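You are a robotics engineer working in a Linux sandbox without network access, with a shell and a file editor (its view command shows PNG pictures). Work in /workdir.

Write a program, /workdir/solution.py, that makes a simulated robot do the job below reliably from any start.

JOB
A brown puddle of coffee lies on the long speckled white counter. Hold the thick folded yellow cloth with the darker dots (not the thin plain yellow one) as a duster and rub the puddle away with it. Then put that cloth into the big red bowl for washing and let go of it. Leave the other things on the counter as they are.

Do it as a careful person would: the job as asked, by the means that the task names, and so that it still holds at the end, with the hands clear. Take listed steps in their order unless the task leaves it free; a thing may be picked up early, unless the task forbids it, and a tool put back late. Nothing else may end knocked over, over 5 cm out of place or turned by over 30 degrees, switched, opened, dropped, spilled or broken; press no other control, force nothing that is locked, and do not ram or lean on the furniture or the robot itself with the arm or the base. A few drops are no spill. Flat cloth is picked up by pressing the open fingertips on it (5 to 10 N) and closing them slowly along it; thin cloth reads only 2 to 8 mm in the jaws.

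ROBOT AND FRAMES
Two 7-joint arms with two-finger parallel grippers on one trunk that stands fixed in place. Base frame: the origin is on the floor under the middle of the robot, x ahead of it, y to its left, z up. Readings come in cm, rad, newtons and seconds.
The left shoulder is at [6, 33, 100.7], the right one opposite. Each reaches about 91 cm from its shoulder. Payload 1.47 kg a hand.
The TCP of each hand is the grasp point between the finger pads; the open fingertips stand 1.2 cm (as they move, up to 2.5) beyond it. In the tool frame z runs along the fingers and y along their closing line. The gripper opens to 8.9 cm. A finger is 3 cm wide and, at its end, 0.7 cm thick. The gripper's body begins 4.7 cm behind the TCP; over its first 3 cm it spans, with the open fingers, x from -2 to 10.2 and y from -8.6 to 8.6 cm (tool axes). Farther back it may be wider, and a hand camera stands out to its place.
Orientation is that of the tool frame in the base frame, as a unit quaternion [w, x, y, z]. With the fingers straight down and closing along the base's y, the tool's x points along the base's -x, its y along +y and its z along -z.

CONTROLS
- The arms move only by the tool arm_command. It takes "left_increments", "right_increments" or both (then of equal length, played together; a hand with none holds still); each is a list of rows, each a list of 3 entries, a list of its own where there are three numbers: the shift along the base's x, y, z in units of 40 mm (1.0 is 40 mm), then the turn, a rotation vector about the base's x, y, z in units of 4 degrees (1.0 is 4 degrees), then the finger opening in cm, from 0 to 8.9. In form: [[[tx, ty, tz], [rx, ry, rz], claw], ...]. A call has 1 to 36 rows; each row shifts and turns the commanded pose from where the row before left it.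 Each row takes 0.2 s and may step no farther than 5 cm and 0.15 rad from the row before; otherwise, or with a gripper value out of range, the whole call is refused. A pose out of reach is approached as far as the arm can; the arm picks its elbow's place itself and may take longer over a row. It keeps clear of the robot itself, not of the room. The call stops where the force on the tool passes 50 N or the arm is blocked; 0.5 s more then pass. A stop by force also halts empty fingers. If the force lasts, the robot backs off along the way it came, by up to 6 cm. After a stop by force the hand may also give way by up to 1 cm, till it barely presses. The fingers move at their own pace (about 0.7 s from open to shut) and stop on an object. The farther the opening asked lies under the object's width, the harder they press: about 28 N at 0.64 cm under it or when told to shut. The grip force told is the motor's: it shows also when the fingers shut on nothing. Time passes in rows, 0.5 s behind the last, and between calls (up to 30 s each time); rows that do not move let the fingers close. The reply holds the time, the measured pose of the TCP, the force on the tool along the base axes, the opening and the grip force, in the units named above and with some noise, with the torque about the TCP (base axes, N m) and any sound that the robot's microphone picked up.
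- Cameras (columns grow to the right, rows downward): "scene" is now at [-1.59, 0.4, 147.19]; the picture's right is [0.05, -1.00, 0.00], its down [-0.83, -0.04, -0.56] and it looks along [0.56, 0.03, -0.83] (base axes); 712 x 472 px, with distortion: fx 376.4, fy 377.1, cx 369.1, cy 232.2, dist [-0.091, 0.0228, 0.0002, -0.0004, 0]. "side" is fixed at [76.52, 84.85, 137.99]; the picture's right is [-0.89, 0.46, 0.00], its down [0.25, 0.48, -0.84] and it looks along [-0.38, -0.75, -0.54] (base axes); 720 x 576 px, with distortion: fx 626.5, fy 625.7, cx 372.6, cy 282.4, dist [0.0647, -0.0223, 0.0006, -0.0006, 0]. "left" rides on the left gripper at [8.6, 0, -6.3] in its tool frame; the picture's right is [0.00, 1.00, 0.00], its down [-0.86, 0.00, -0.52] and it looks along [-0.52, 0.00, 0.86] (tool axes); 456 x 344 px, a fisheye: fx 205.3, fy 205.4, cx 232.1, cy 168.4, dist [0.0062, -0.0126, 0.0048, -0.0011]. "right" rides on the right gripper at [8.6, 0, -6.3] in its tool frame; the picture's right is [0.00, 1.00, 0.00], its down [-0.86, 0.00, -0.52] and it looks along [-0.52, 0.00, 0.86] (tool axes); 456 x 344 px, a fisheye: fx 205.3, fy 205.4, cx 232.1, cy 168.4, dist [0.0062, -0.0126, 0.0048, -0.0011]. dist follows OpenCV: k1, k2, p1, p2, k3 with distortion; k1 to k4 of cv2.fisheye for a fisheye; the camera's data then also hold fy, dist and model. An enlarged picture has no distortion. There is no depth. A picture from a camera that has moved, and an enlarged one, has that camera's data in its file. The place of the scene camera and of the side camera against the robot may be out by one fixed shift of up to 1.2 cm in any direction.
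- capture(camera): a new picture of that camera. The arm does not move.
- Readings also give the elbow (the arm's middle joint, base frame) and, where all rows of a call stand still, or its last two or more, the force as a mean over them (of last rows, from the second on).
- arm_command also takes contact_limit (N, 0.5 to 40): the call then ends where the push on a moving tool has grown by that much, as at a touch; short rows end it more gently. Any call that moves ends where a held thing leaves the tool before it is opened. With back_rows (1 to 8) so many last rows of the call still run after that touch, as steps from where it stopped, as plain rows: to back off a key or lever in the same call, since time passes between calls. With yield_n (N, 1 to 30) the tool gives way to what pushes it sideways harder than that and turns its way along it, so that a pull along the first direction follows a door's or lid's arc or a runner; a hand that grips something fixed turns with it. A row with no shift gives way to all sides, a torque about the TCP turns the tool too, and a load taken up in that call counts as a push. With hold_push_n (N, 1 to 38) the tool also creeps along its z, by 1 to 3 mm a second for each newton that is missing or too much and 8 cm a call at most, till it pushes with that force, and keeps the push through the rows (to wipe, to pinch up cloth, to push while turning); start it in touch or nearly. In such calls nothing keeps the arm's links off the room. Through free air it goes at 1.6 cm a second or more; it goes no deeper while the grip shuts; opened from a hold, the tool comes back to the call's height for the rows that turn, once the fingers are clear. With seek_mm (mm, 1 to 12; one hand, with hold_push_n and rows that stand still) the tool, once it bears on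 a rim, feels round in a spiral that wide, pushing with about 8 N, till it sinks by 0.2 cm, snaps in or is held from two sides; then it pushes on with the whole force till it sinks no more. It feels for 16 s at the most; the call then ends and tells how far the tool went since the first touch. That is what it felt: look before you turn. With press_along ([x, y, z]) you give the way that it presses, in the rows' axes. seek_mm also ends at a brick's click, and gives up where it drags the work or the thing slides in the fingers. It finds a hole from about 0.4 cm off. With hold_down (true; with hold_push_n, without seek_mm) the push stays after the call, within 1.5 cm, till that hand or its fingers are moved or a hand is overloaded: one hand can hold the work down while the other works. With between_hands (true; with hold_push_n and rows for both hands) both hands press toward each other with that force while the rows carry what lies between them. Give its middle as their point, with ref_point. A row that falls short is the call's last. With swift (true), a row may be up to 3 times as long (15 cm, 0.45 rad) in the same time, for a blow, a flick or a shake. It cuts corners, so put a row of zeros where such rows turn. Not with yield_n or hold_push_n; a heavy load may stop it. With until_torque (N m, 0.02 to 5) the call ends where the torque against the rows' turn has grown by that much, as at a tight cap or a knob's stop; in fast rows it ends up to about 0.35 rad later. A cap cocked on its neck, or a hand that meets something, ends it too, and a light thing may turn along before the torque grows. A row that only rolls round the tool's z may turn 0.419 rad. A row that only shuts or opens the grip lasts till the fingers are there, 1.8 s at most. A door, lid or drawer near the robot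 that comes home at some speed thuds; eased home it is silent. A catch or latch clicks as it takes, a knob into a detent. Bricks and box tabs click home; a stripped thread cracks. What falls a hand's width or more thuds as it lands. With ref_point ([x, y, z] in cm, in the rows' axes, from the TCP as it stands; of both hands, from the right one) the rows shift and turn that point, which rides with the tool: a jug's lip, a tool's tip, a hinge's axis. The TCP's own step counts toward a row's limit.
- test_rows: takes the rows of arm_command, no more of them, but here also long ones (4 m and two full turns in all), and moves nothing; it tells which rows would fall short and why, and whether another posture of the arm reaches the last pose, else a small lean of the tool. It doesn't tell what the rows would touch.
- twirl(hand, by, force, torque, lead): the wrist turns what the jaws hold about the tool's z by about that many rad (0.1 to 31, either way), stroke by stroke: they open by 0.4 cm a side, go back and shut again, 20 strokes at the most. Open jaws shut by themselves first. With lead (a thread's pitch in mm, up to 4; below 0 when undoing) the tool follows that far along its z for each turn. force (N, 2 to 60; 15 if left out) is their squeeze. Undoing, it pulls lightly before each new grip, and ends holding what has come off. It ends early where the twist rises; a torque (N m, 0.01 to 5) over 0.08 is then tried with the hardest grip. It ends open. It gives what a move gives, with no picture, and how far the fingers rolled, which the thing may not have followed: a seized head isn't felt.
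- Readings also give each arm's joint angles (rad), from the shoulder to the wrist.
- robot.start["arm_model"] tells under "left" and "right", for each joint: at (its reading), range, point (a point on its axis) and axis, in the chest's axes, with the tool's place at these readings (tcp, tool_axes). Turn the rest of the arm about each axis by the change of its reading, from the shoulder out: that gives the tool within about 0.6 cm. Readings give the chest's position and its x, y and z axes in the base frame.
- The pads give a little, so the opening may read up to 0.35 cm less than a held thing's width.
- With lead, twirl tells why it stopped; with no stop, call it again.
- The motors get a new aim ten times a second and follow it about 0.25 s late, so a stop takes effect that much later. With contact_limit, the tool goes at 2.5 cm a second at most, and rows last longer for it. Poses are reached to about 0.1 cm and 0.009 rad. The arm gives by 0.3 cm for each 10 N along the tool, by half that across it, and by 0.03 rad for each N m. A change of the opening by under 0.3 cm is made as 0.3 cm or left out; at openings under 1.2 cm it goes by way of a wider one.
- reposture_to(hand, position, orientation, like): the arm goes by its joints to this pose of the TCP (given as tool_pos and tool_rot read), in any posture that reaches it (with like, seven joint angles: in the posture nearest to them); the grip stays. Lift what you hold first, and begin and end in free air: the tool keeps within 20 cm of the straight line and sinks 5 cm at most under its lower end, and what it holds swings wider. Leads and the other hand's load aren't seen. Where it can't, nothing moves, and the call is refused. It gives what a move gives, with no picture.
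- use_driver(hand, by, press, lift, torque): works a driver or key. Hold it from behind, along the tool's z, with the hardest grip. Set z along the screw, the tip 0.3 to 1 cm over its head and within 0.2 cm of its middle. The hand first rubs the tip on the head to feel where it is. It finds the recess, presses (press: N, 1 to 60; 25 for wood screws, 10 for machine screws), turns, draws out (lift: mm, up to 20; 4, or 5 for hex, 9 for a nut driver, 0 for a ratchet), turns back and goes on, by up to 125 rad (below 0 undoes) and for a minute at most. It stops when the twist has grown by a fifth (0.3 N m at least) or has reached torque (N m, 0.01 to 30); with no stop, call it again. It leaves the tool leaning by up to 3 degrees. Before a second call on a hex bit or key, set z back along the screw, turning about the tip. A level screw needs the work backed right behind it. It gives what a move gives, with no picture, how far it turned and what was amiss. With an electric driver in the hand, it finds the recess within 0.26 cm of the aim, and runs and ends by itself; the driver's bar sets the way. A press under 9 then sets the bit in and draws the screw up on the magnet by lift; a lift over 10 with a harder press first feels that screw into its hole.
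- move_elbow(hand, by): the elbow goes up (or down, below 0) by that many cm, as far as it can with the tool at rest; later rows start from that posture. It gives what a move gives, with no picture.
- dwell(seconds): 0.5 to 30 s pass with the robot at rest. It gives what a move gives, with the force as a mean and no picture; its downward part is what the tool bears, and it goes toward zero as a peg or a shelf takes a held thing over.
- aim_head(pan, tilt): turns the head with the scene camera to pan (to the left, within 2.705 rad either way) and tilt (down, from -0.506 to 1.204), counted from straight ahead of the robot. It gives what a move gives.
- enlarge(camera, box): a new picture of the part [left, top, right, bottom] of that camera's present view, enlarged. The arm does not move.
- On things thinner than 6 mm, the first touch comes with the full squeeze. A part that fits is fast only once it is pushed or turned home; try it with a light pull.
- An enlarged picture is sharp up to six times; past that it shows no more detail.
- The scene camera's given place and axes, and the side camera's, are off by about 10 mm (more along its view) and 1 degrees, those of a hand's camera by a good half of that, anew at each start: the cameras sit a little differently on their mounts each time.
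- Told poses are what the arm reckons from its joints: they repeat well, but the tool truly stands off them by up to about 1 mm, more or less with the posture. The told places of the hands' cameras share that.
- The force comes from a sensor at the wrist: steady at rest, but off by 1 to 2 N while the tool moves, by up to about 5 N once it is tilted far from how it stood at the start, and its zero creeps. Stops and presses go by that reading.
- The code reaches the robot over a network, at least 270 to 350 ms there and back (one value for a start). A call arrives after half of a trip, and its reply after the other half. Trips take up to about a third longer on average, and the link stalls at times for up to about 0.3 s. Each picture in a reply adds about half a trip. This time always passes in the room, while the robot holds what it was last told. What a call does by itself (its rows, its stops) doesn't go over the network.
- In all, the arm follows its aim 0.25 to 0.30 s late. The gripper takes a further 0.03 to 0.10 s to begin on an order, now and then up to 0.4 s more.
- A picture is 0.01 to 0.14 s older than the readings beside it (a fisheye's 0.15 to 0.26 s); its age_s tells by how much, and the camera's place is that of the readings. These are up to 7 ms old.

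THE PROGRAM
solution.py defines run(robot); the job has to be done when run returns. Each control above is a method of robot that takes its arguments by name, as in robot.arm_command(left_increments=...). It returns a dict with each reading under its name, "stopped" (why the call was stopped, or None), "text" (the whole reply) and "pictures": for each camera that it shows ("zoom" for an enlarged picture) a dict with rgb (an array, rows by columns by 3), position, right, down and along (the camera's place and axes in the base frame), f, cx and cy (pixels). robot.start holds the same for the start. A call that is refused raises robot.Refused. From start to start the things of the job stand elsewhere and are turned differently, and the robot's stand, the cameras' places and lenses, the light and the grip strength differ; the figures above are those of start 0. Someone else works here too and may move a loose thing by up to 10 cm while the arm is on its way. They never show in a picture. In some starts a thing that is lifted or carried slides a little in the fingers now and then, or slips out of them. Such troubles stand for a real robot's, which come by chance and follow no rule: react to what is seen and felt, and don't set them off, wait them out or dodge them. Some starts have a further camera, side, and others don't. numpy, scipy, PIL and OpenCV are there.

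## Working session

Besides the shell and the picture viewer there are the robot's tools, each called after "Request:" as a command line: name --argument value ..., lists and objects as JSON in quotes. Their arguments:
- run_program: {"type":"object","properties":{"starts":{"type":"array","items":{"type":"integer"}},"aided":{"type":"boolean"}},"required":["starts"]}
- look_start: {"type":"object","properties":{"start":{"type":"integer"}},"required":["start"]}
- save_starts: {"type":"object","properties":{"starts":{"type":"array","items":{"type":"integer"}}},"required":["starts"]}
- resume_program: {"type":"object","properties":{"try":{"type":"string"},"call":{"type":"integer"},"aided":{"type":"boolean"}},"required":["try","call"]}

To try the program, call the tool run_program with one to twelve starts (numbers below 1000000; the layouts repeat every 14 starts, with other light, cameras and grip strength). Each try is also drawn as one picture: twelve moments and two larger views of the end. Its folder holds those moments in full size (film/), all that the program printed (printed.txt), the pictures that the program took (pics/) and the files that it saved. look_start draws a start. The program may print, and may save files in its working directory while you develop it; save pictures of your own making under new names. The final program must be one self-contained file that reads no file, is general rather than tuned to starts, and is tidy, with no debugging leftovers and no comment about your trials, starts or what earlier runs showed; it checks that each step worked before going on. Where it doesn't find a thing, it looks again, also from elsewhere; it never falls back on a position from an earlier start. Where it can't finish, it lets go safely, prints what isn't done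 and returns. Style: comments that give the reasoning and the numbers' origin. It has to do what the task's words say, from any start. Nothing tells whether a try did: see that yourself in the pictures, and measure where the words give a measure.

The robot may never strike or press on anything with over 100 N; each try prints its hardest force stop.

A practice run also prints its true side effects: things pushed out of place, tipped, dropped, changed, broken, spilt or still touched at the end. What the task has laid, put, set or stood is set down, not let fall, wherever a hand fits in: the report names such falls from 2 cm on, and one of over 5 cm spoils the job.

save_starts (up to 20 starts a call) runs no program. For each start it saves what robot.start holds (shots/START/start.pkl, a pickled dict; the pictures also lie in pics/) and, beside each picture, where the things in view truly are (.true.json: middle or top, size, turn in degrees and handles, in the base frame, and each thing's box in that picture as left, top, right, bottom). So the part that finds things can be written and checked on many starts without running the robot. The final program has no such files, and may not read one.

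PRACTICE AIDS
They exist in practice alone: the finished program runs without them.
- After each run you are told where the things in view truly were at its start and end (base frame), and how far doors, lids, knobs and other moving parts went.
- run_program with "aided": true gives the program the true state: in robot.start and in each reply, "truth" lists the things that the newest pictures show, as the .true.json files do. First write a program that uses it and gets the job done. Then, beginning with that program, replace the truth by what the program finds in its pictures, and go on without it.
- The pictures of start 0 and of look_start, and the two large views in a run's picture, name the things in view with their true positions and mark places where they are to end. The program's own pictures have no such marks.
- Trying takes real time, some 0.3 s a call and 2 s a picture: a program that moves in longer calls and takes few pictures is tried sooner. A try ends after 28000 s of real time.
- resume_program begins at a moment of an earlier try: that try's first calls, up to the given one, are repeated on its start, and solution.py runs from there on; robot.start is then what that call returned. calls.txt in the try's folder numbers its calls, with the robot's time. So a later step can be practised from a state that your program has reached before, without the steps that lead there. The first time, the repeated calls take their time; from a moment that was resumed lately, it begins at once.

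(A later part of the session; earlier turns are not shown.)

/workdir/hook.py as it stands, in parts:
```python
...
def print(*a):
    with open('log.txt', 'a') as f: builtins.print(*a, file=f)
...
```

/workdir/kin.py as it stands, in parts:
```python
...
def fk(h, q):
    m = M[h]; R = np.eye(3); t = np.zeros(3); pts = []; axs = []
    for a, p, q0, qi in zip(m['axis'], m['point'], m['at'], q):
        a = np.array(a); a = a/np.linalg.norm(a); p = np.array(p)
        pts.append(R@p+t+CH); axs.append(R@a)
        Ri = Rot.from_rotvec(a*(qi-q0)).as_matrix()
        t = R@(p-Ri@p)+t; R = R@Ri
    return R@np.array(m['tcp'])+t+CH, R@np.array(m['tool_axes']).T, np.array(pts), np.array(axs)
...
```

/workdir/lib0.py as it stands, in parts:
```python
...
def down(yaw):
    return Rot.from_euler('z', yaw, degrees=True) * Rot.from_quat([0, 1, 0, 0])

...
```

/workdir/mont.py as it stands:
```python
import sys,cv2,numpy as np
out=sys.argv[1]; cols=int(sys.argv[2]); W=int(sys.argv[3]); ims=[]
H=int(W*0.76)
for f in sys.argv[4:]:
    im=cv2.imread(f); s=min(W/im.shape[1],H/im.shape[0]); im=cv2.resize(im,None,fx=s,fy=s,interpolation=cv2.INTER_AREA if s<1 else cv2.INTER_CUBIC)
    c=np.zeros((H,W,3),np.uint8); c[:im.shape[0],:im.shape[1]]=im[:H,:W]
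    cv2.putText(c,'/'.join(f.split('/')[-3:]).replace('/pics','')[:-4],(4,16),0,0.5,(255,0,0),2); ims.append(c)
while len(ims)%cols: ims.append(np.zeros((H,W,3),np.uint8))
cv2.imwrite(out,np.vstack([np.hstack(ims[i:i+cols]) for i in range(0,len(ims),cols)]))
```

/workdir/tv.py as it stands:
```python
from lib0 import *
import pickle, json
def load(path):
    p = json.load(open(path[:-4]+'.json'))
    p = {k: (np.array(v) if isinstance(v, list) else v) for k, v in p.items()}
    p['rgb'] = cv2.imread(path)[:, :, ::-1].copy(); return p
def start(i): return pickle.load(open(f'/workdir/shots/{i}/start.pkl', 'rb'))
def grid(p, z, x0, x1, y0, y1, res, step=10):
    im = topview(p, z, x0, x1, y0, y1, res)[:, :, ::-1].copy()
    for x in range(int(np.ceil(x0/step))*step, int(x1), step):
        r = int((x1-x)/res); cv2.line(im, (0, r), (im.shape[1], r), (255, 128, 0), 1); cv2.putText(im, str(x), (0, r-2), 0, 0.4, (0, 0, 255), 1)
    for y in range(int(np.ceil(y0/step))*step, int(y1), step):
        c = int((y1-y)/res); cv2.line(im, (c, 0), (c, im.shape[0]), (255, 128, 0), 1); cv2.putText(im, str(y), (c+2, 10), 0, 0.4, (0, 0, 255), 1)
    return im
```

Request:
run_program --starts '[1001,1002,1003,1004,1005,1006,1007,1008,1009,1010]'

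```text
start 1001: the program ran to its end; ended at 107 s after 64 calls; force stops 0; side effects: none; picture: runs/012_start1001/film.png
truly, at the start (base frame, cm): folded cleaning cloth middle [51.2, -28.6, 81.0], turned -23.0 degrees; drip bowl middle [52.0, 25.8, 84.5], turned 72.0 degrees
truly, at the end (base frame, cm): folded cleaning cloth middle [45.8, -18.1, 81.0], turned 1.0 degrees; drip bowl middle [52.0, 25.8, 84.5], turned 72.0 degrees; comb middle [71.0, -46.5, 80.2], turned -92.0 degrees; bangle middle [72.0, -28.8, 80.8], turned 180.0 degrees; toothbrush middle [77.8, -39.6, 80.8], turned -88.0 degrees; folded glasses middle [74.0, -18.0, 82.1], turned -100.0 degrees; wax warmer dial middle [83.4, -57.0, 84.5], turned to -0.0 degrees (shut 0.0, open 180.0); ultraviolet steriliser start button middle [87.9, -37.5, 83.3], slid to -0.0 (shut 0.0, open 0.3); fabric plasters box middle [70.1, -6.9, 85.0], turned -89.0 degrees; wax pot middle [74.5, -68.5, 83.1], turned -90.0 degrees; wax pot handle middle [79.7, -68.5, 85.6], turned to -90.0 degrees (shut -90.0, open 90.0); ultrasonic cleaner start button middle [85.3, -14.5, 85.5], slid to -0.0 (shut 0.0, open 0.3); ultraviolet steriliser lid middle [95.7, -34.0, 86.3], turned to -0.0 degrees (shut 0.0, open 105.0); ultraviolet steriliser middle [93.9, -34.0, 82.3], turned -90.0 degrees
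truly, parts that move: ultraviolet steriliser start button slides from 0 (shut) to 3 (open) mm: -0 at the start, -0 to -0 on the way, -0 at the end; ultrasonic cleaner start button slides from 0 (shut) to 3 (open) mm: -0 at the start, -0 to -0 on the way, -0 at the end; wax warmer dial turns from 0 (shut) to 180 (open) degrees: -0 at the start, -0 to -0 on the way, -0 at the end; counter top middle drawer slides from 0 (shut) to 550 (open) mm: 0 at the start, 0 to 0 on the way, 0 at the end; counter top right drawer slides from 0 (shut) to 550 (open) mm: 0 at the start, 0 to 0 on the way, 0 at the end; electric toothbrush button slides from 0 (shut) to 3 (open) mm: -0 at the start, -0 to -0 on the way, -0 at the end; wax pot handle turns from -90 (shut) to 90 (open) degrees: -90 at the start, -90 to -90 on the way, -90 at the end; ultraviolet steriliser lid turns from 0 (shut) to 105 (open) degrees: -0 at the start, -0 to -0 on the way, -0 at the end
SETBACK the left hand did not get to [ 34. -17.  81.]: out of reach [ 33.83 -16.23  87.75] 6.92
SETBACK the left hand did not get to [ 34. -18.  81.]: out of reach [ 33.83 -16.36  88.43] 6.96
SETBACK the left hand did not get to [ 34. -18.  81.]: out of reach [ 33.83 -16.32  88.4 ] 6.96

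start 1002: the program ran to its end; ended at 118 s after 50 calls; force stops 0; side effects: none; picture: runs/012_start1002/film.png
truly, at the start (base frame, cm): folded cleaning cloth middle [44.5, -40.6, 81.0], turned -168.0 degrees; drip bowl middle [45.2, 21.5, 84.5], turned -85.0 degrees; worn toothbrush head middle [70.8, 13.0, 99.2], turned -90.0 degrees; electric toothbrush button middle [69.3, 13.0, 89.0], slid to -0.0 (shut 0.0, open 0.3); fabric plasters box middle [65.1, -6.9, 85.0], turned -89.0 degrees; measuring jug middle [67.4, 0.2, 85.8], turned 20.0 degrees; electric toothbrush middle [71.0, 13.0, 87.8], turned -90.0 degrees; bangle middle [67.0, -28.8, 80.8], turned 180.0 degrees; folded glasses middle [69.0, -18.0, 82.1], turned -100.0 degrees; rechargeable battery middle [68.5, 20.0, 82.4], turned -90.0 degrees
truly, at the end (base frame, cm): folded cleaning cloth middle [41.0, 21.3, 86.1], turned 167.0 degrees; drip bowl middle [44.1, 20.1, 84.5], turned -76.0 degrees; comb middle [66.0, -46.5, 80.2], turned -92.0 degrees; bangle middle [67.0, -28.8, 80.8], turned 180.0 degrees; toothbrush middle [72.8, -39.6, 80.8], turned -88.0 degrees; worn toothbrush head middle [70.8, 13.0, 99.2], turned -90.0 degrees; folded glasses middle [69.0, -18.0, 82.1], turned -100.0 degrees; electric toothbrush button middle [69.3, 13.0, 89.0], slid to -0.0 (shut 0.0, open 0.3); ultraviolet steriliser start button middle [82.9, -37.5, 83.3], slid to -0.0 (shut 0.0, open 0.3); wax warmer dial middle [78.4, -57.0, 84.5], turned to -0.0 degrees (shut 0.0, open 180.0); electric toothbrush middle [71.0, 13.0, 87.8], turned -90.0 degrees; rechargeable battery middle [68.5, 20.0, 82.4], turned -90.0 degrees; powder compact lid middle [67.0, 29.5, 81.5],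 turned to -0.0 degrees (shut 0.0, open 115.0); powder compact middle [67.0, 29.5, 80.5], turned -100.0 degrees; fabric plasters box middle [65.1, -6.9, 85.0], turned -89.0 degrees; rechargeable battery middle [71.5, 25.0, 82.4], turned -90.0 degrees
truly, parts that move: electric toothbrush button slides from 0 (shut) to 3 (open) mm: -0 at the start, -0 to -0 on the way, -0 at the end; wax warmer dial turns from 0 (shut) to 180 (open) degrees: -0 at the start, -0 to -0 on the way, -0 at the end; wax pot handle turns from -90 (shut) to 90 (open) degrees: -90 at the start, -90 to -90 on the way, -90 at the end; ultraviolet steriliser start button slides from 0 (shut) to 3 (open) mm: -0 at the start, -0 to -0 on the way, -0 at the end; counter top right drawer slides from 0 (shut) to 550 (open) mm: 0 at the start, 0 to 0 on the way, 0 at the end; counter top middle drawer slides from 0 (shut) to 550 (open) mm: 0 at the start, 0 to 0 on the way, 0 at the end; ultrasonic cleaner start button slides from 0 (shut) to 3 (open) mm: -0 at the start, -0 to -0 on the way, -0 at the end; ultraviolet steriliser lid turns from 0 (shut) to 105 (open) degrees: -0 at the start, -0 to -0 on the way, -0 at the end

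start 1003: the program ran to its end; ended at 177 s after 78 calls; force stops 0; side effects: none; picture: runs/012_start1003/film.png
truly, at the start (base frame, cm): folded cleaning cloth middle [53.5, -52.5, 81.0], turned -80.0 degrees; drip bowl middle [51.4, 40.6, 84.5], turned -85.0 degrees; worn toothbrush head middle [75.8, 8.0, 99.2], turned -90.0 degrees; electric toothbrush button middle [74.3, 8.0, 89.0], slid to -0.0 (shut 0.0, open 0.3)
truly, at the end (base frame, cm): folded cleaning cloth middle [50.1, 40.9, 85.4], turned -90.0 degrees; drip bowl middle [51.0, 40.3, 84.5], turned -84.0 degrees; comb middle [71.0, -51.5, 80.2], turned -92.0 degrees; bangle middle [72.0, -33.8, 80.8], turned 180.0 degrees; toothbrush middle [77.8, -44.6, 80.8], turned -88.0 degrees; nail polish cap middle [72.0, 47.0, 85.9], turned -85.0 degrees; folded glasses middle [74.0, -23.0, 82.1], turned -100.0 degrees; wax warmer dial middle [83.4, -62.0, 84.5], turned to -0.0 degrees (shut 0.0, open 180.0); ultraviolet steriliser start button middle [87.9, -42.5, 83.3], slid to -0.0 (shut 0.0, open 0.3); nail polish bottle middle [72.0, 47.0, 82.1], turned -85.0 degrees; wax pot middle [74.5, -73.5, 83.1], turned -90.0 degrees; powder compact lid middle [72.0, 24.5, 81.5], turned to -0.0 degrees (shut 0.0, open 115.0); fabric plasters box middle [70.1, -11.9, 85.0], turned -89.0 degrees; powder compact middle [72.0, 24.5, 80.5], turned -100.0 degrees; ultrasonic cleaner start button middle [85.3, -19.5, 85.5], slid to -0.0 (shut 0.0, open 0.3); ultraviolet steriliser lid middle [95.7, -39.0, 86.3], turned to -0.0 degrees (shut 0.0, open 105.0)
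truly, parts that move: electric toothbrush button slides from 0 (shut) to 3 (open) mm: -0 at the start, -0 to -0 on the way, -0 at the end; wax warmer dial turns from 0 (shut) to 180 (open) degrees: -0 at the start, -0 to -0 on the way, -0 at the end; wax pot handle turns from -90 (shut) to 90 (open) degrees: -90 at the start, -90 to -90 on the way, -90 at the end; counter top right drawer slides from 0 (shut) to 550 (open) mm: 0 at the start, 0 to 0 on the way, 0 at the end; ultraviolet steriliser start button slides from 0 (shut) to 3 (open) mm: -0 at the start, -0 to -0 on the way, -0 at the end; roller heater switch turns from -9 (shut) to 9 (open) degrees: -9 at the start, -9 to -9 on the way, -9 at the end; counter top middle drawer slides from 0 (shut) to 550 (open) mm: 0 at the start, 0 to 0 on the way, 0 at the end; ultrasonic cleaner start button slides from 0 (shut) to 3 (open) mm: -0 at the start, -0 to -0 on the way, -0 at the end
SETBACK the left hand did not get to [ 54. -24. 110.]: out of reach [ 53.08 -23.23 108.39] 2.0

start 1004: the program ran to its end; ended at 94 s after 50 calls; force stops 0; side effects: none; picture: runs/012_start1004/film.png
truly, at the start (base frame, cm): folded cleaning cloth middle [49.5, -26.7, 81.0], turned -166.0 degrees; drip bowl middle [53.8, 28.2, 84.5], turned -178.0 degrees; worn toothbrush head middle [75.8, 13.0, 99.2], turned -90.0 degrees
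truly, at the end (base frame, cm): folded cleaning cloth middle [46.2, -18.8, 81.0], turned 179.0 degrees; drip bowl middle [53.8, 28.2, 84.5], turned -178.0 degrees; comb middle [71.0, -46.5, 80.2], turned -92.0 degrees; bangle middle [72.0, -28.8, 80.8], turned 180.0 degrees; toothbrush middle [77.8, -39.6, 80.8], turned -88.0 degrees; folded glasses middle [74.0, -18.0, 82.1], turned -100.0 degrees; wax warmer dial middle [83.4, -57.0, 84.5], turned to -0.0 degrees (shut 0.0, open 180.0); ultraviolet steriliser start button middle [87.9, -37.5, 83.3], slid to -0.0 (shut 0.0, open 0.3); wax pot middle [74.5, -68.5, 83.1], turned -90.0 degrees; wax pot handle middle [79.7, -68.5, 85.6], turned to -90.0 degrees (shut -90.0, open 90.0); worn toothbrush head middle [75.8, 13.0, 99.2], turned -90.0 degrees; fabric plasters box middle [70.1, -6.9, 85.0], turned -89.0 degrees; ultraviolet steriliser lid middle [95.7, -34.0, 86.3], turned to -0.0 degrees (shut 0.0, open 105.0); ultrasonic cleaner start button middle [85.3, -14.5, 85.5], slid to -0.0 (shut 0.0, open 0.3); ultraviolet steriliser middle [93.9, -34.0, 82.3], turned -90.0 degrees
truly, parts that move: ultrasonic cleaner start button slides from 0 (shut) to 3 (open) mm: -0 at the start, -0 to -0 on the way, -0 at the end; counter top middle drawer slides from 0 (shut) to 550 (open) mm: 0 at the start, 0 to 0 on the way, 0 at the end; electric toothbrush button slides from 0 (shut) to 3 (open) mm: -0 at the start, -0 to -0 on the way, -0 at the end; wax warmer dial turns from 0 (shut) to 180 (open) degrees: -0 at the start, -0 to -0 on the way, -0 at the end; wax pot handle turns from -90 (shut) to 90 (open) degrees: -90 at the start, -90 to -90 on the way, -90 at the end; ultraviolet steriliser lid turns from 0 (shut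) to 105 (open) degrees: -0 at the start, -0 to -0 on the way, -0 at the end; ultraviolet steriliser start button slides from 0 (shut) to 3 (open) mm: -0 at the start, -0 to -0 on the way, -0 at the end
SETBACK the left hand did not get to [ 34. -19.  81.]: out of reach [ 33.58 -17.06  90.66] 7.12
SETBACK the left hand did not get to [ 34. -19.  81.]: out of reach [ 33.5  -17.04  90.7 ] 7.08
SETBACK the left hand did not get to [ 34. -19.  81.]: out of reach [ 33.6  -17.25  90.64] 6.96

start 1005: the program ran to its end; ended at 122 s after 40 calls; force stops 0; side effects: none; picture: runs/012_start1005/film.png
truly, at the start (base frame, cm): folded cleaning cloth middle [53.0, -39.0, 81.0], turned -143.0 degrees; drip bowl middle [52.0, 36.5, 84.5], turned -83.0 degrees; fabric plasters box middle [70.1, -6.9, 85.0], turned -89.0 degrees; worn toothbrush head middle [75.8, 13.0, 99.2], turned -90.0 degrees
truly, at the end (base frame, cm): folded cleaning cloth middle [49.3, 36.6, 84.8], turned 178.0 degrees; drip bowl middle [52.0, 36.5, 84.5], turned -82.0 degrees; comb middle [71.0, -46.5, 80.2], turned -92.0 degrees; bangle middle [72.0, -28.8, 80.8], turned -180.0 degrees; toothbrush middle [77.8, -39.5, 80.8], turned -88.0 degrees; wax warmer dial middle [83.4, -57.0, 84.5], turned to -0.0 degrees (shut 0.0, open 180.0); nail polish cap middle [72.0, 52.0, 85.9], turned -85.0 degrees; powder compact lid middle [72.0, 29.5, 81.5], turned to -0.0 degrees (shut 0.0, open 115.0); folded glasses middle [74.0, -18.0, 82.1], turned -100.0 degrees; worn toothbrush head middle [75.8, 13.0, 99.2], turned -90.0 degrees; powder compact middle [72.0, 29.5, 80.5], turned -100.0 degrees; ultraviolet steriliser start button middle [87.9, -37.5, 83.3], slid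 to -0.0 (shut 0.0, open 0.3); nail polish bottle middle [72.0, 52.0, 82.1], turned -85.0 degrees; wax pot middle [74.5, -68.5, 83.1], turned -90.0 degrees; wax pot handle middle [79.7, -68.5, 85.6], turned to -90.0 degrees (shut -90.0, open 90.0); rechargeable battery middle [73.5, 20.0, 82.4], turned -90.0 degrees
truly, parts that move: wax warmer dial turns from 0 (shut) to 180 (open) degrees: -0 at the start, -0 to -0 on the way, -0 at the end; ultraviolet steriliser start button slides from 0 (shut) to 3 (open) mm: -0 at the start, -0 to -0 on the way, -0 at the end; wax pot handle turns from -90 (shut) to 90 (open) degrees: -90 at the start, -90 to -90 on the way, -90 at the end; ultrasonic cleaner start button slides from 0 (shut) to 3 (open) mm: -0 at the start, -0 to -0 on the way, -0 at the end; counter top right drawer slides from 0 (shut) to 550 (open) mm: 0 at the start, 0 to 0 on the way, 0 at the end; ultraviolet steriliser lid turns from 0 (shut) to 105 (open) degrees: -0 at the start, -0 to -0 on the way, -0 at the end; counter top middle drawer slides from 0 (shut) to 550 (open) mm: 0 at the start, 0 to 0 on the way, 0 at the end; electric toothbrush button slides from 0 (shut) to 3 (open) mm: -0 at the start, -0 to -0 on the way, -0 at the end

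start 1006: the program ran to its end; ended at 153 s after 68 calls; force stops 0; side effects: none; picture: runs/012_start1006/film.png
truly, at the start (base frame, cm): folded cleaning cloth middle [44.6, -27.2, 81.0], turned 66.0 degrees; drip bowl middle [49.0, 23.0, 84.5], turned 180.0 degrees; worn toothbrush head middle [70.8, 13.0, 99.2], turned -90.0 degrees; electric toothbrush button middle [69.3, 13.0, 89.0], slid to -0.0 (shut 0.0, open 0.3); electric toothbrush middle [71.0, 13.0, 87.8], turned -90.0 degrees
truly, at the end (base frame, cm): folded cleaning cloth middle [48.2, 22.6, 84.3], turned 90.0 degrees; drip bowl middle [48.7, 22.7, 84.5], turned -180.0 degrees; worn toothbrush head middle [70.8, 13.0, 99.2], turned -90.0 degrees; comb middle [66.0, -46.5, 80.2], turned -92.0 degrees; bangle middle [67.0, -28.8, 80.8], turned 180.0 degrees; toothbrush middle [72.8, -39.6, 80.8], turned -88.0 degrees; electric toothbrush button middle [69.3, 13.0, 89.0], slid to -0.0 (shut 0.0, open 0.3); electric toothbrush middle [71.0, 13.0, 87.8], turned -90.0 degrees; rechargeable battery middle [68.5, 20.0, 82.4], turned -90.0 degrees; powder compact lid middle [67.0, 29.5, 81.5], turned to -0.0 degrees (shut 0.0, open 115.0); folded glasses middle [69.0, -18.0, 82.1], turned -100.0 degrees; wax warmer dial middle [78.4, -57.0, 84.5], turned to -0.0 degrees (shut 0.0, open 180.0); rechargeable battery middle [71.5, 25.0, 82.4], turned -90.0 degrees; ultraviolet steriliser start button middle [82.9, -37.5, 83.3], slid to -0.0 (shut 0.0, open 0.3); measuring jug middle [67.4, 0.2, 85.8], turned 20.0 degrees; wax pot middle [69.5, -68.5, 83.1], turned -90.0 degrees
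truly, parts that move: electric toothbrush button slides from 0 (shut) to 3 (open) mm: -0 at the start, -0 to -0 on the way, -0 at the end; ultrasonic cleaner start button slides from 0 (shut) to 3 (open) mm: -0 at the start, -0 to -0 on the way, -0 at the end; ultraviolet steriliser start button slides from 0 (shut) to 3 (open) mm: -0 at the start, -0 to -0 on the way, -0 at the end; counter top middle drawer slides from 0 (shut) to 550 (open) mm: 0 at the start, 0 to 0 on the way, 0 at the end; wax warmer dial turns from 0 (shut) to 180 (open) degrees: -0 at the start, -0 to -0 on the way, -0 at the end; wax pot handle turns from -90 (shut) to 90 (open) degrees: -90 at the start, -90 to -90 on the way, -90 at the end; ultraviolet steriliser lid turns from 0 (shut) to 105 (open) degrees: -0 at the start, -0 to -0 on the way, -0 at the end; powder compact lid turns from 0 (shut) to 115 (open) degrees: -0 at the start, -0 to -0 on the way, -0 at the end
SETBACK the left hand did not get to [ 29. -19.  81.]: out of reach [ 28.36 -16.19  93.11] 7.0
SETBACK the left hand did not get to [ 29. -18.  81.]: out of reach [ 28.13 -16.16  93.47] 7.17

start 1007: the program ran to its end; ended at 173 s after 76 calls; force stops 0; side effects: none; picture: runs/012_start1007/film.png
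truly, at the start (base frame, cm): folded cleaning cloth middle [48.7, -32.5, 81.0], turned -6.0 degrees; drip bowl middle [54.0, 18.0, 84.5], turned 180.0 degrees; worn toothbrush head middle [75.8, 8.0, 99.2], turned -90.0 degrees; electric toothbrush button middle [74.3, 8.0, 89.0], slid to -0.0 (shut 0.0, open 0.3)
truly, at the end (base frame, cm): folded cleaning cloth middle [52.1, 17.2, 85.3], turned -1.0 degrees; drip bowl middle [53.9, 17.8, 84.5], turned -179.0 degrees; worn toothbrush head middle [75.8, 8.0, 99.2], turned -90.0 degrees; comb middle [71.0, -51.5, 80.2], turned -92.0 degrees; bangle middle [72.0, -33.8, 80.8], turned 180.0 degrees; toothbrush middle [77.8, -44.6, 80.8], turned -88.0 degrees; electric toothbrush button middle [74.3, 8.0, 89.0], slid to -0.0 (shut 0.0, open 0.3); electric toothbrush middle [76.0, 8.0, 87.8], turned -90.0 degrees; folded glasses middle [74.0, -23.0, 82.1], turned -100.0 degrees; rechargeable battery middle [73.5, 15.0, 82.4], turned -90.0 degrees; powder compact lid middle [72.0, 24.5, 81.5], turned to -0.0 degrees (shut 0.0, open 115.0); powder compact middle [72.0, 24.5, 80.5], turned -100.0 degrees; wax warmer dial middle [83.4, -62.0, 84.5], turned to -0.0 degrees (shut 0.0, open 180.0); ultraviolet steriliser start button middle [87.9, -42.5, 83.3], slid to -0.0 (shut 0.0, open 0.3); rechargeable battery middle [76.5, 20.0, 82.4], turned -90.0 degrees; measuring jug middle [72.4, -4.8, 85.8], turned 20.0 degrees
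truly, parts that move: electric toothbrush button slides from 0 (shut) to 3 (open) mm: -0 at the start, -0 to -0 on the way, -0 at the end; ultrasonic cleaner start button slides from 0 (shut) to 3 (open) mm: -0 at the start, -0 to -0 on the way, -0 at the end; counter top middle drawer slides from 0 (shut) to 550 (open) mm: 0 at the start, 0 to 0 on the way, 0 at the end; wax warmer dial turns from 0 (shut) to 180 (open) degrees: -0 at the start, -0 to -0 on the way, -0 at the end; wax pot handle turns from -90 (shut) to 90 (open) degrees: -90 at the start, -90 to -90 on the way, -90 at the end; ultraviolet steriliser lid turns from 0 (shut) to 105 (open) degrees: -0 at the start, -0 to -0 on the way, -0 at the end; ultraviolet steriliser start button slides from 0 (shut) to 3 (open) mm: -0 at the start, -0 to -0 on the way, -0 at the end; powder compact lid turns from 0 (shut) to 115 (open) degrees: -0 at the start, -0 to -0 on the way, -0 at the end
SETBACK the left hand did not get to [ 34. -23.  81.]: out of reach [ 33.39 -19.87  95.5 ] 7.08
SETBACK the left hand did not get to [ 35. -23.  81.]: out of reach [ 33.53 -19.77  95.27] 7.11

start 1008: the program ran to its end; ended at 119 s after 51 calls; force stops 0; side effects: none; picture: runs/012_start1008/film.png
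truly, at the start (base frame, cm): folded cleaning cloth middle [52.3, -37.7, 81.0], turned 95.0 degrees; drip bowl middle [51.1, 35.8, 84.5], turned 109.0 degrees; worn toothbrush head middle [75.8, 18.0, 99.2], turned -90.0 degrees
truly, at the end (base frame, cm): folded cleaning cloth middle [50.2, 36.2, 84.6], turned 90.0 degrees; drip bowl middle [50.7, 36.1, 84.5], turned 107.0 degrees; comb middle [71.0, -41.5, 80.2], turned -92.0 degrees; bangle middle [72.0, -23.8, 80.8], turned 180.0 degrees; toothbrush middle [77.8, -34.6, 80.8], turned -88.0 degrees; worn toothbrush head middle [75.8, 18.0, 99.2], turned -90.0 degrees; folded glasses middle [74.0, -13.0, 82.1], turned -100.0 degrees; wax warmer dial middle [83.4, -52.0, 84.5], turned to -0.0 degrees (shut 0.0, open 180.0); powder compact lid middle [72.0, 34.5, 81.5], turned to -0.0 degrees (shut 0.0, open 115.0); ultraviolet steriliser start button middle [87.9, -32.5, 83.3], slid to -0.0 (shut 0.0, open 0.3); powder compact middle [72.0, 34.5, 80.5], turned -100.0 degrees; electric toothbrush button middle [74.3, 18.0, 89.0], slid to -0.0 (shut 0.0, open 0.3); rechargeable battery middle [73.5, 25.0, 82.4], turned -90.0 degrees; rechargeable battery middle [76.5, 30.0, 82.4], turned -90.0 degrees; nail polish cap middle [72.0, 57.0, 85.9], turned -85.0 degrees; electric toothbrush middle [76.0, 18.0, 87.8], turned -90.0 degrees
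truly, parts that move: wax warmer dial turns from 0 (shut) to 180 (open) degrees: -0 at the start, -0 to -0 on the way, -0 at the end; wax pot handle turns from -90 (shut) to 90 (open) degrees: -90 at the start, -90 to -90 on the way, -90 at the end; counter top right drawer slides from 0 (shut) to 550 (open) mm: 0 at the start, 0 to 0 on the way, 0 at the end; ultrasonic cleaner start button slides from 0 (shut) to 3 (open) mm: -0 at the start, -0 to -0 on the way, -0 at the end; ultraviolet steriliser lid turns from 0 (shut) to 105 (open) degrees: -0 at the start, -0 to -0 on the way, -0 at the end; counter top middle drawer slides from 0 (shut) to 550 (open) mm: 0 at the start, 0 to 0 on the way, 0 at the end; electric toothbrush button slides from 0 (shut) to 3 (open) mm: -0 at the start, -0 to -0 on the way, -0 at the end; ultraviolet steriliser start button slides from 0 (shut) to 3 (open) mm: -0 at the start, -0 to -0 on the way, -0 at the end

start 1009: the program ran to its end; ended at 116 s after 42 calls; force stops 0; side effects: none; picture: runs/012_start1009/film.png
truly, at the start (base frame, cm): folded cleaning cloth middle [52.3, -37.0, 81.0], turned -56.0 degrees; drip bowl middle [50.6, 39.3, 84.5], turned -78.0 degrees; worn toothbrush head middle [75.8, 13.0, 99.2], turned -90.0 degrees; electric toothbrush button middle [74.3, 13.0, 89.0], slid to -0.0 (shut 0.0, open 0.3)
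truly, at the end (base frame, cm): folded cleaning cloth middle [50.1, 39.0, 84.3], turned -90.0 degrees; drip bowl middle [50.5, 39.0, 84.5], turned -78.0 degrees; comb middle [71.0, -46.5, 80.2], turned -92.0 degrees; bangle middle [72.0, -28.8, 80.8], turned 180.0 degrees; toothbrush middle [77.8, -39.6, 80.8], turned -88.0 degrees; wax warmer dial middle [83.4, -57.0, 84.5], turned to -0.0 degrees (shut 0.0, open 180.0); nail polish cap middle [72.0, 52.0, 85.9], turned -85.0 degrees; folded glasses middle [74.0, -18.0, 82.1], turned -100.0 degrees; ultraviolet steriliser start button middle [87.9, -37.5, 83.3], slid to -0.0 (shut 0.0, open 0.3); powder compact lid middle [72.0, 29.5, 81.5], turned to -0.0 degrees (shut 0.0, open 115.0); nail polish bottle middle [72.0, 52.0, 82.1], turned -85.0 degrees; powder compact middle [72.0, 29.5, 80.5], turned -100.0 degrees; wax pot middle [74.5, -68.5, 83.1], turned -90.0 degrees; worn toothbrush head middle [75.8, 13.0, 99.2], turned -90.0 degrees; hairbrush middle [78.6, 44.0, 82.0], turned -88.0 degrees; rechargeable battery middle [76.5, 25.0, 82.4], turned -90.0 degrees
truly, parts that move: electric toothbrush button slides from 0 (shut) to 3 (open) mm: -0 at the start, -0 to -0 on the way, -0 at the end; wax warmer dial turns from 0 (shut) to 180 (open) degrees: -0 at the start, -0 to -0 on the way, -0 at the end; ultraviolet steriliser start button slides from 0 (shut) to 3 (open) mm: -0 at the start, -0 to -0 on the way, -0 at the end; wax pot handle turns from -90 (shut) to 90 (open) degrees: -90 at the start, -90 to -90 on the way, -90 at the end; ultrasonic cleaner start button slides from 0 (shut) to 3 (open) mm: -0 at the start, -0 to -0 on the way, -0 at the end; counter top right drawer slides from 0 (shut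) to 550 (open) mm: 0 at the start, 0 to 0 on the way, 0 at the end; counter top middle drawer slides from 0 (shut) to 550 (open) mm: 0 at the start, 0 to 0 on the way, 0 at the end; ultraviolet steriliser lid turns from 0 (shut) to 105 (open) degrees: -0 at the start, -0 to -0 on the way, -0 at the end

start 1010: the program ran to its end; ended at 110 s after 40 calls; force stops 0; side effects: none; picture: runs/012_start1010/film.png
truly, at the start (base frame, cm): folded cleaning cloth middle [54.8, -23.3, 81.0], turned 117.0 degrees; drip bowl middle [51.0, 29.1, 84.5], turned -5.0 degrees; worn toothbrush head middle [75.8, 18.0, 99.2], turned -90.0 degrees
truly, at the end (base frame, cm): folded cleaning cloth middle [50.9, 30.1, 85.6], turned 90.0 degrees; drip bowl middle [51.2, 29.5, 84.5], turned -7.0 degrees; comb middle [71.0, -41.5, 80.2], turned -92.0 degrees; bangle middle [72.0, -23.8, 80.8], turned 180.0 degrees; worn toothbrush head middle [75.8, 18.0, 99.2], turned -90.0 degrees; toothbrush middle [77.8, -34.6, 80.8], turned -88.0 degrees; electric toothbrush button middle [74.3, 18.0, 89.0], slid to -0.0 (shut 0.0, open 0.3); wax warmer dial middle [83.4, -52.0, 84.5], turned to -0.0 degrees (shut 0.0, open 180.0); powder compact lid middle [72.0, 34.5, 81.5], turned to -0.0 degrees (shut 0.0, open 115.0); folded glasses middle [74.0, -13.0, 82.1], turned -100.0 degrees; rechargeable battery middle [73.5, 25.0, 82.4], turned -90.0 degrees; electric toothbrush middle [76.0, 18.0, 87.8], turned -90.0 degrees; powder compact middle [72.0, 34.5, 80.5], turned -100.0 degrees; ultraviolet steriliser start button middle [87.9, -32.5, 83.3], slid to -0.0 (shut 0.0, open 0.3); rechargeable battery middle [76.5, 30.0, 82.4], turned -90.0 degrees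; wax pot middle [74.5, -63.5, 83.1], turned -90.0 degrees
truly, parts that move: ultraviolet steriliser start button slides from 0 (shut) to 3 (open) mm: -0 at the start, -0 to -0 on the way, -0 at the end; ultrasonic cleaner start button slides from 0 (shut) to 3 (open) mm: -0 at the start, -0 to -0 on the way, -0 at the end; wax warmer dial turns from 0 (shut) to 180 (open) degrees: -0 at the start, -0 to -0 on the way, -0 at the end; counter top middle drawer slides from 0 (shut) to 550 (open) mm: 0 at the start, 0 to 0 on the way, 0 at the end; ultraviolet steriliser lid turns from 0 (shut) to 105 (open) degrees: -0 at the start, -0 to -0 on the way, -0 at the end; counter top right drawer slides from 0 (shut) to 550 (open) mm: 0 at the start, 0 to 0 on the way, 0 at the end; wax pot handle turns from -90 (shut) to 90 (open) degrees: -90 at the start, -90 to -90 on the way, -90 at the end; powder compact lid turns from 0 (shut) to 115 (open) degrees: -0 at the start, -0 to -0 on the way, -0 at the end
```

```bash
cd /workdir; python3 mont.py v/a.png 4 500 runs/012_start1001/film/* ; ls runs/012_start1001/film; cat runs/012_start1002/log.txt;  cat runs/012_start1003/log.txt
```

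```text
00_0s.png
01_13s.png
02_24s.png
03_31s.png
04_41s.png
05_53s.png
06_67s.png
07_80s.png
08_85s.png
09_94s.png
10_106s.png
11_107s.png
cloth [ 44.3 -39.4] yaw 11 d 15.2 w 15.7 n 24 edge 36.2 miss [-3.4 21.9]
  touch 83.3 [-0.  -1.9] 1
cloth [ 41.3 -20.6] yaw -2 d 15.8 w 16.0 n 26 edge 36.3 miss [0.1 3.7]
  touch 83.3 [-0.8 -1.5] -2
cloth [ 41.3 -17.2] yaw 1 d 15.7 w 16.1 n 26 edge 36.2 miss [-0.2  0.3]
bowl side [46.  21.4] [ 53.2  -39.08 106.99]
watch [ 0.7 -2.2] [0.1 0.1] 0
edge felt 36.01 width 2.04
bowl side [44.2 21.2] [46.  21.4]
   film max 0.013 p90 0.008 seen 1.00
bowl [44.2 21.2] [45.  20.2]
bowl [45.  20.2] [45.2 20.2]
down [40.72 20.16 97.74] 2.04
end [43.4 19.2] [40.8 20.4] 11.2
cloth [ 53.3 -52.7] yaw 8 d 15.8 w 15.2 n 26 edge 41.5 miss [-6.8 29.6]
  touch 83.3 [ 0.6 -0.3] 0
cloth [ 47.3 -25.2] yaw 0 d 15.6 w 15.0 n 26 edge 41.6 miss [-0.8  1.7]
  touch 83.2 [-0.2 -0.9] -3
cloth [ 46.5 -23.5] yaw -1 d 15.8 w 15.1 n 27 edge 41.5 miss [0. 0.]
bowl side [51.2 39.8] [ 58.54 -45.48 107.13]
watch [ 0.5 -0.4] [0. 0.] 0
edge felt 41.07 width 2.00
bowl side [51.8 41. ] [51.2 39.8]
   film max 0.021 p90 0.012 seen 0.97
SETBACK the left hand did not get to [ 54. -24. 110.]: out of reach [ 53.08 -23.23 108.39] 2.0
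cloth [ 49.5 -22.9] yaw 0 d 15.6 w 14.8 n 25 edge 41.6 miss [-3.  -0.6]
  touch 83.3 [ 0.7 -0. ] 2
cloth [ 46.9 -23.2] yaw 0 d 16.0 w 15.0 n 26 edge 41.5 miss [-0.3 -0.3]
bowl side [51.2 39.4] [ 58.62 -45.29 106.96]
watch [ 0.5 -0.5] [-0.   0.1] 0
edge felt 41.16 width 2.00
bowl [51.8 41. ] [51.2 40.8]
down [46.77 40.79 93.03] 2.0
end [50.8 40.6] [49.8 41.5] 10.9
```

View /workdir/runs/012_start1007/film.png

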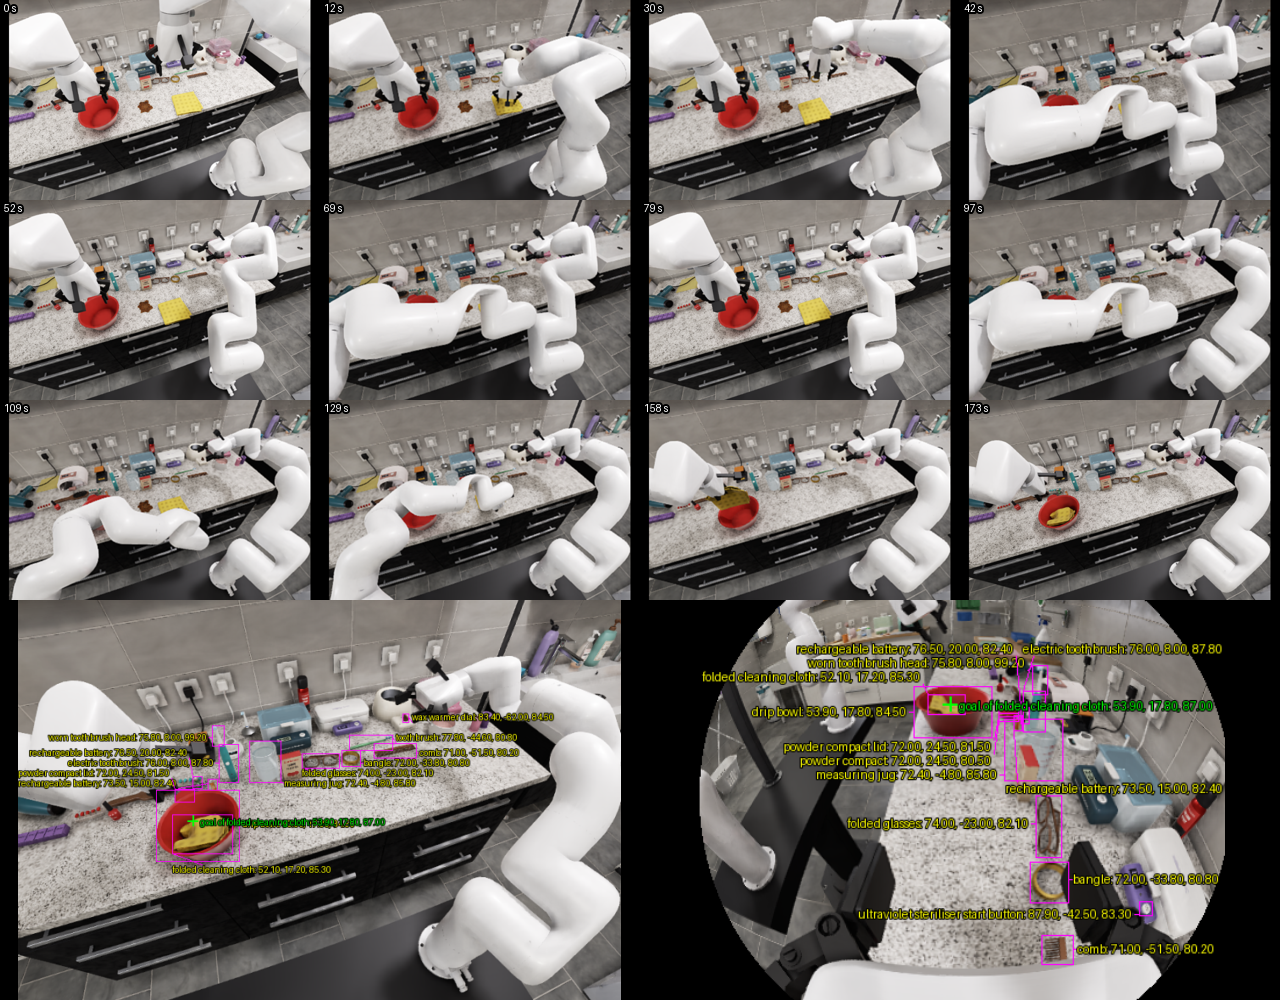

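```bash
cd /workdir; python3 mont.py v/a.png 4 480 $(ls runs/012_start1002/pics/*_right.png | tail -2) $(ls runs/012_start1002/pics/*_left.png | tail -3) $(ls runs/012_start1002/film/* | grep -v end | tail -3); grep -h -E "touch|not under" runs/012*/log.txt | tr '\n' ';'; grep -h -E "^down|^end|film" runs/012*/log.txt | tr '\n' ';'
```

```text
  touch 83.2 [ 0.  -0.8] -4;  touch 83.3 [-0.2 -1.1] -1;  touch 83.3 [-0.  -1.9] 1;  touch 83.3 [-0.8 -1.5] -2;  touch 83.3 [ 0.6 -0.3] 0;  touch 83.2 [-0.2 -0.9] -3;  touch 83.3 [ 0.7 -0. ] 2;  touch 83.2 [ 0.5 -0.4] 0;  touch 83.2 [ 0.5 -0.4] 0;  touch 83.2 [ 0.4 -0.4] -1;  touch 83.2 [ 0.5 -1. ] 0;  touch 83.3 [ 0.2 -0.9] 0;  touch 83.2 [-0.4 -2. ] 0;  touch 83.2 [-0.8 -1.6] 0;  touch 83.3 [ 0.6 -1.6] -1;  touch 83.3 [ 0.5 -0.3] 0;   film max 0.013 p90 0.008 seen 1.00;down [40.72 20.16 97.74] 2.04;end [43.4 19.2] [40.8 20.4] 11.2;   film max 0.021 p90 0.012 seen 0.97;down [46.77 40.79 93.03] 2.0;end [50.8 40.6] [49.8 41.5] 10.9;   film max 0.009 p90 0.005 seen 1.00;down [47.53 36.46 90.64] 2.03;end [52.  36.2] [49.1 36.3] 9.6;   film max 0.023 p90 0.011 seen 1.00;down [44.98 23.21 92.98] 2.04;end [49. 23.] [48.6 23.2] 9.2;   film max 0.012 p90 0.008 seen 0.99;down [49.26 17.22 90.66] 2.04;end [53.6 17. ] [51.8 16.3] 9.7;   film max 0.024 p90 0.014 seen 0.98;down [47.01 35.79 92.73] 2.0;end [51. 36.] [50.1 36. ] 9.6;   film max 0.015 p90 0.009 seen 1.00;down [46.75 39.44 92.78] 2.0;end [50.4 38.6] [50.6 38.8] 7.9;   film max 0.014 p90 0.008 seen 1.00;down [46.73 29.57 92.61] 1.99;end [51.4 29.8] [50.8 31.4] 11.6;
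```

View /workdir/v/a.png

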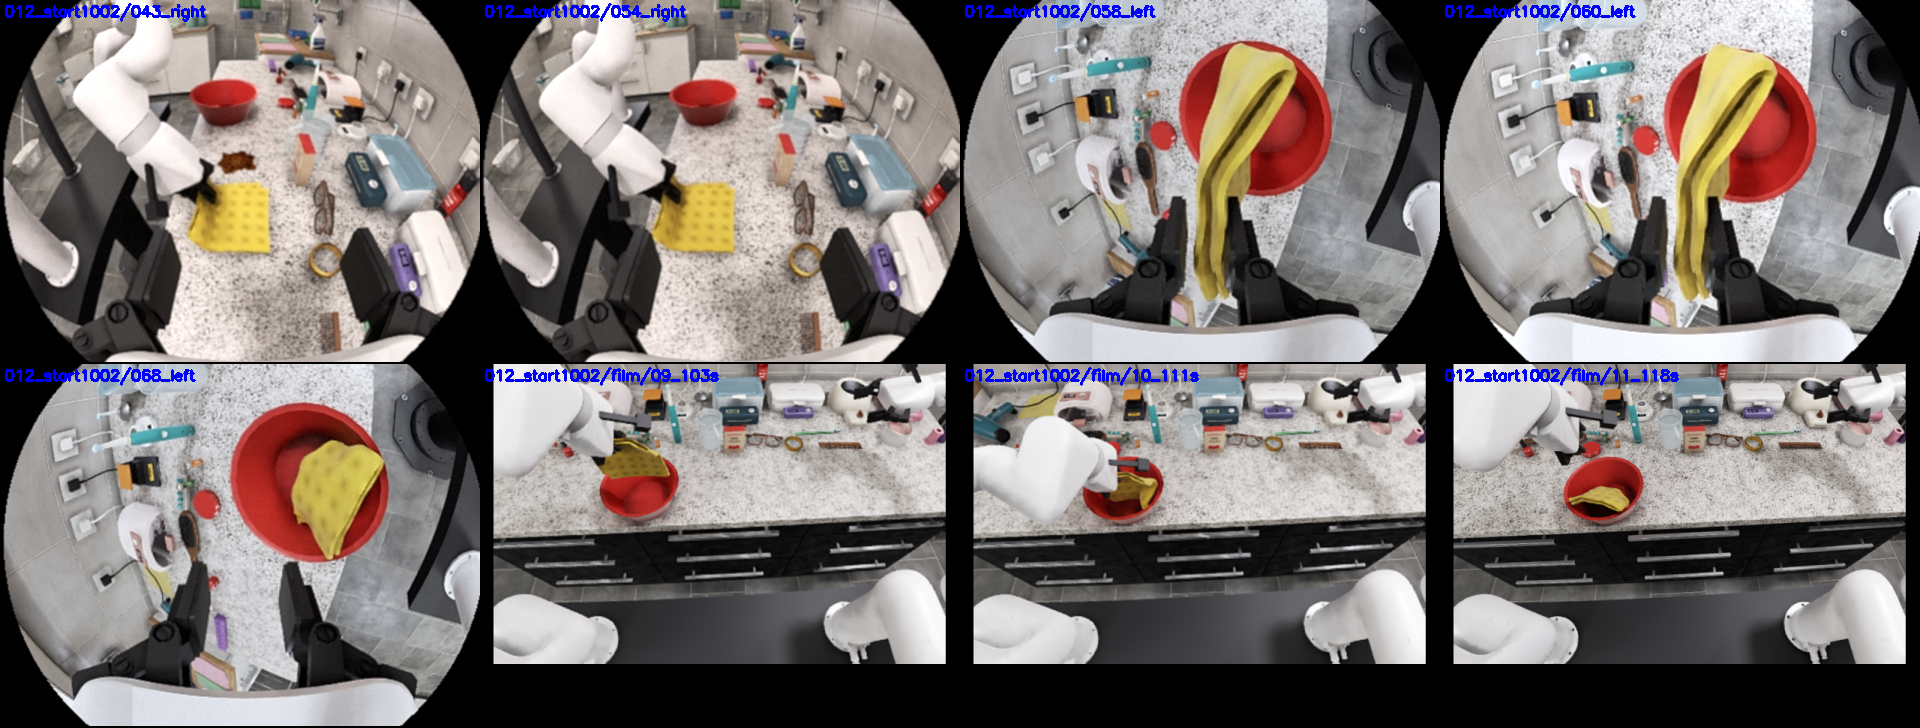

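```bash
cd /workdir; python3 - <<'EOF'
from kin import *
X=lambda a: Rot.from_euler('x',a,degrees=True)
def ik3(h,p,R,q,j3):
    q=np.array(q,float); R=R.as_matrix(); q[2]=j3; idx=[0,1,3,4,5,6]
    for _ in range(200):
        P,Rc,pts,axs=fk(h,q); e=np.r_[(p-P)/30,Rot.from_matrix(R@Rc.T).as_rotvec()]
        if np.linalg.norm(e)<1e-4: return q,True,pts
        J=np.vstack([np.cross(axs,P-pts).T/30,axs.T])[:,idx]
        dq=np.linalg.solve(J.T@J+1e-4*np.eye(6),J.T@e); q[idx]+=dq*min(1,0.2/np.abs(dq).max())
    return q,False,pts
for p in ((58,-41,107),(53,-39,107),(63,-40,107),(58,-45,107)):
    q=[-0.17,0.83,-0.7,1.12,1.54,2.24,-2.08]; print(p)
    for j3 in (-0.7,-0.3,0.1,0.5,0.9,1.3):
        q,ok,pts=ik3('right',np.array(p,float),X(75)*down(-90),q,j3); print('  ',ok,q.round(2),pts[3].round())
EOF
```

```text
(58, -41, 107)
   True [-0.14  0.67 -0.7   1.35  1.37  2.25 -2.22] [ 27. -39. 121.]
   True [-0.39  0.59 -0.3   1.36  1.19  2.09 -2.17] [ 24. -42. 122.]
   True [-0.66  0.57  0.1   1.37  1.03  1.96 -2.12] [ 22. -45. 123.]
   True [-0.94  0.62  0.5   1.39  0.87  1.84 -2.04] [ 20. -48. 122.]
   True [-1.18  0.74  0.9   1.42  0.66  1.71 -1.93] [ 18. -52. 120.]
   True [-1.36  0.99  1.3   1.45  0.35  1.57 -1.73] [ 16. -57. 115.]
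(53, -39, 107)
   True [-0.07  0.47 -0.7   1.62  1.21  2.17 -2.31] [ 23. -38. 125.]
   True [-0.37  0.4  -0.3   1.63  1.1   2.04 -2.26] [ 20. -40. 126.]
   True [-0.69  0.38  0.1   1.65  1.01  1.94 -2.21] [ 19. -43. 126.]
   True [-1.01  0.42  0.5   1.66  0.9   1.84 -2.15] [ 17. -45. 126.]
   True [-1.31  0.53  0.9   1.68  0.76  1.72 -2.05] [ 15. -49. 124.]
   True [-1.54  0.8   1.3   1.71  0.5   1.55 -1.87] [ 12. -55. 120.]
(63, -40, 107)
   True [-0.17  0.83 -0.7   1.12  1.54  2.25 -2.08] [ 29. -40. 118.]
   True [-0.37  0.75 -0.3   1.12  1.29  2.09 -2.06] [ 27. -43. 119.]
   True [-0.6   0.73  0.1   1.14  1.08  1.95 -2.01] [ 26. -46. 119.]
   True [-0.82  0.77  0.5   1.16  0.86  1.82 -1.94] [ 24. -49. 118.]
   True [-1.03  0.89  0.9   1.19  0.6   1.69 -1.83] [ 22. -52. 117.]
   True [-1.17  1.11  1.3   1.21  0.26  1.59 -1.65] [ 21. -56. 112.]
(58, -45, 107)
   True [-0.25  0.77 -0.7   1.19  1.42  2.33 -2.19] [ 28. -42. 119.]
   True [-0.47  0.69 -0.3   1.2   1.2   2.17 -2.15] [ 25. -45. 120.]
   True [-0.72  0.67  0.1   1.22  1.02  2.04 -2.09] [ 23. -47. 120.]
   True [-0.96  0.71  0.5   1.24  0.82  1.91 -2.01] [ 21. -50. 120.]
   True [-1.18  0.84  0.9   1.27  0.6   1.79 -1.89] [ 19. -54. 118.]
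   True [-1.33  1.07  1.3   1.29  0.28  1.68 -1.7 ] [ 17. -57. 113.]
```

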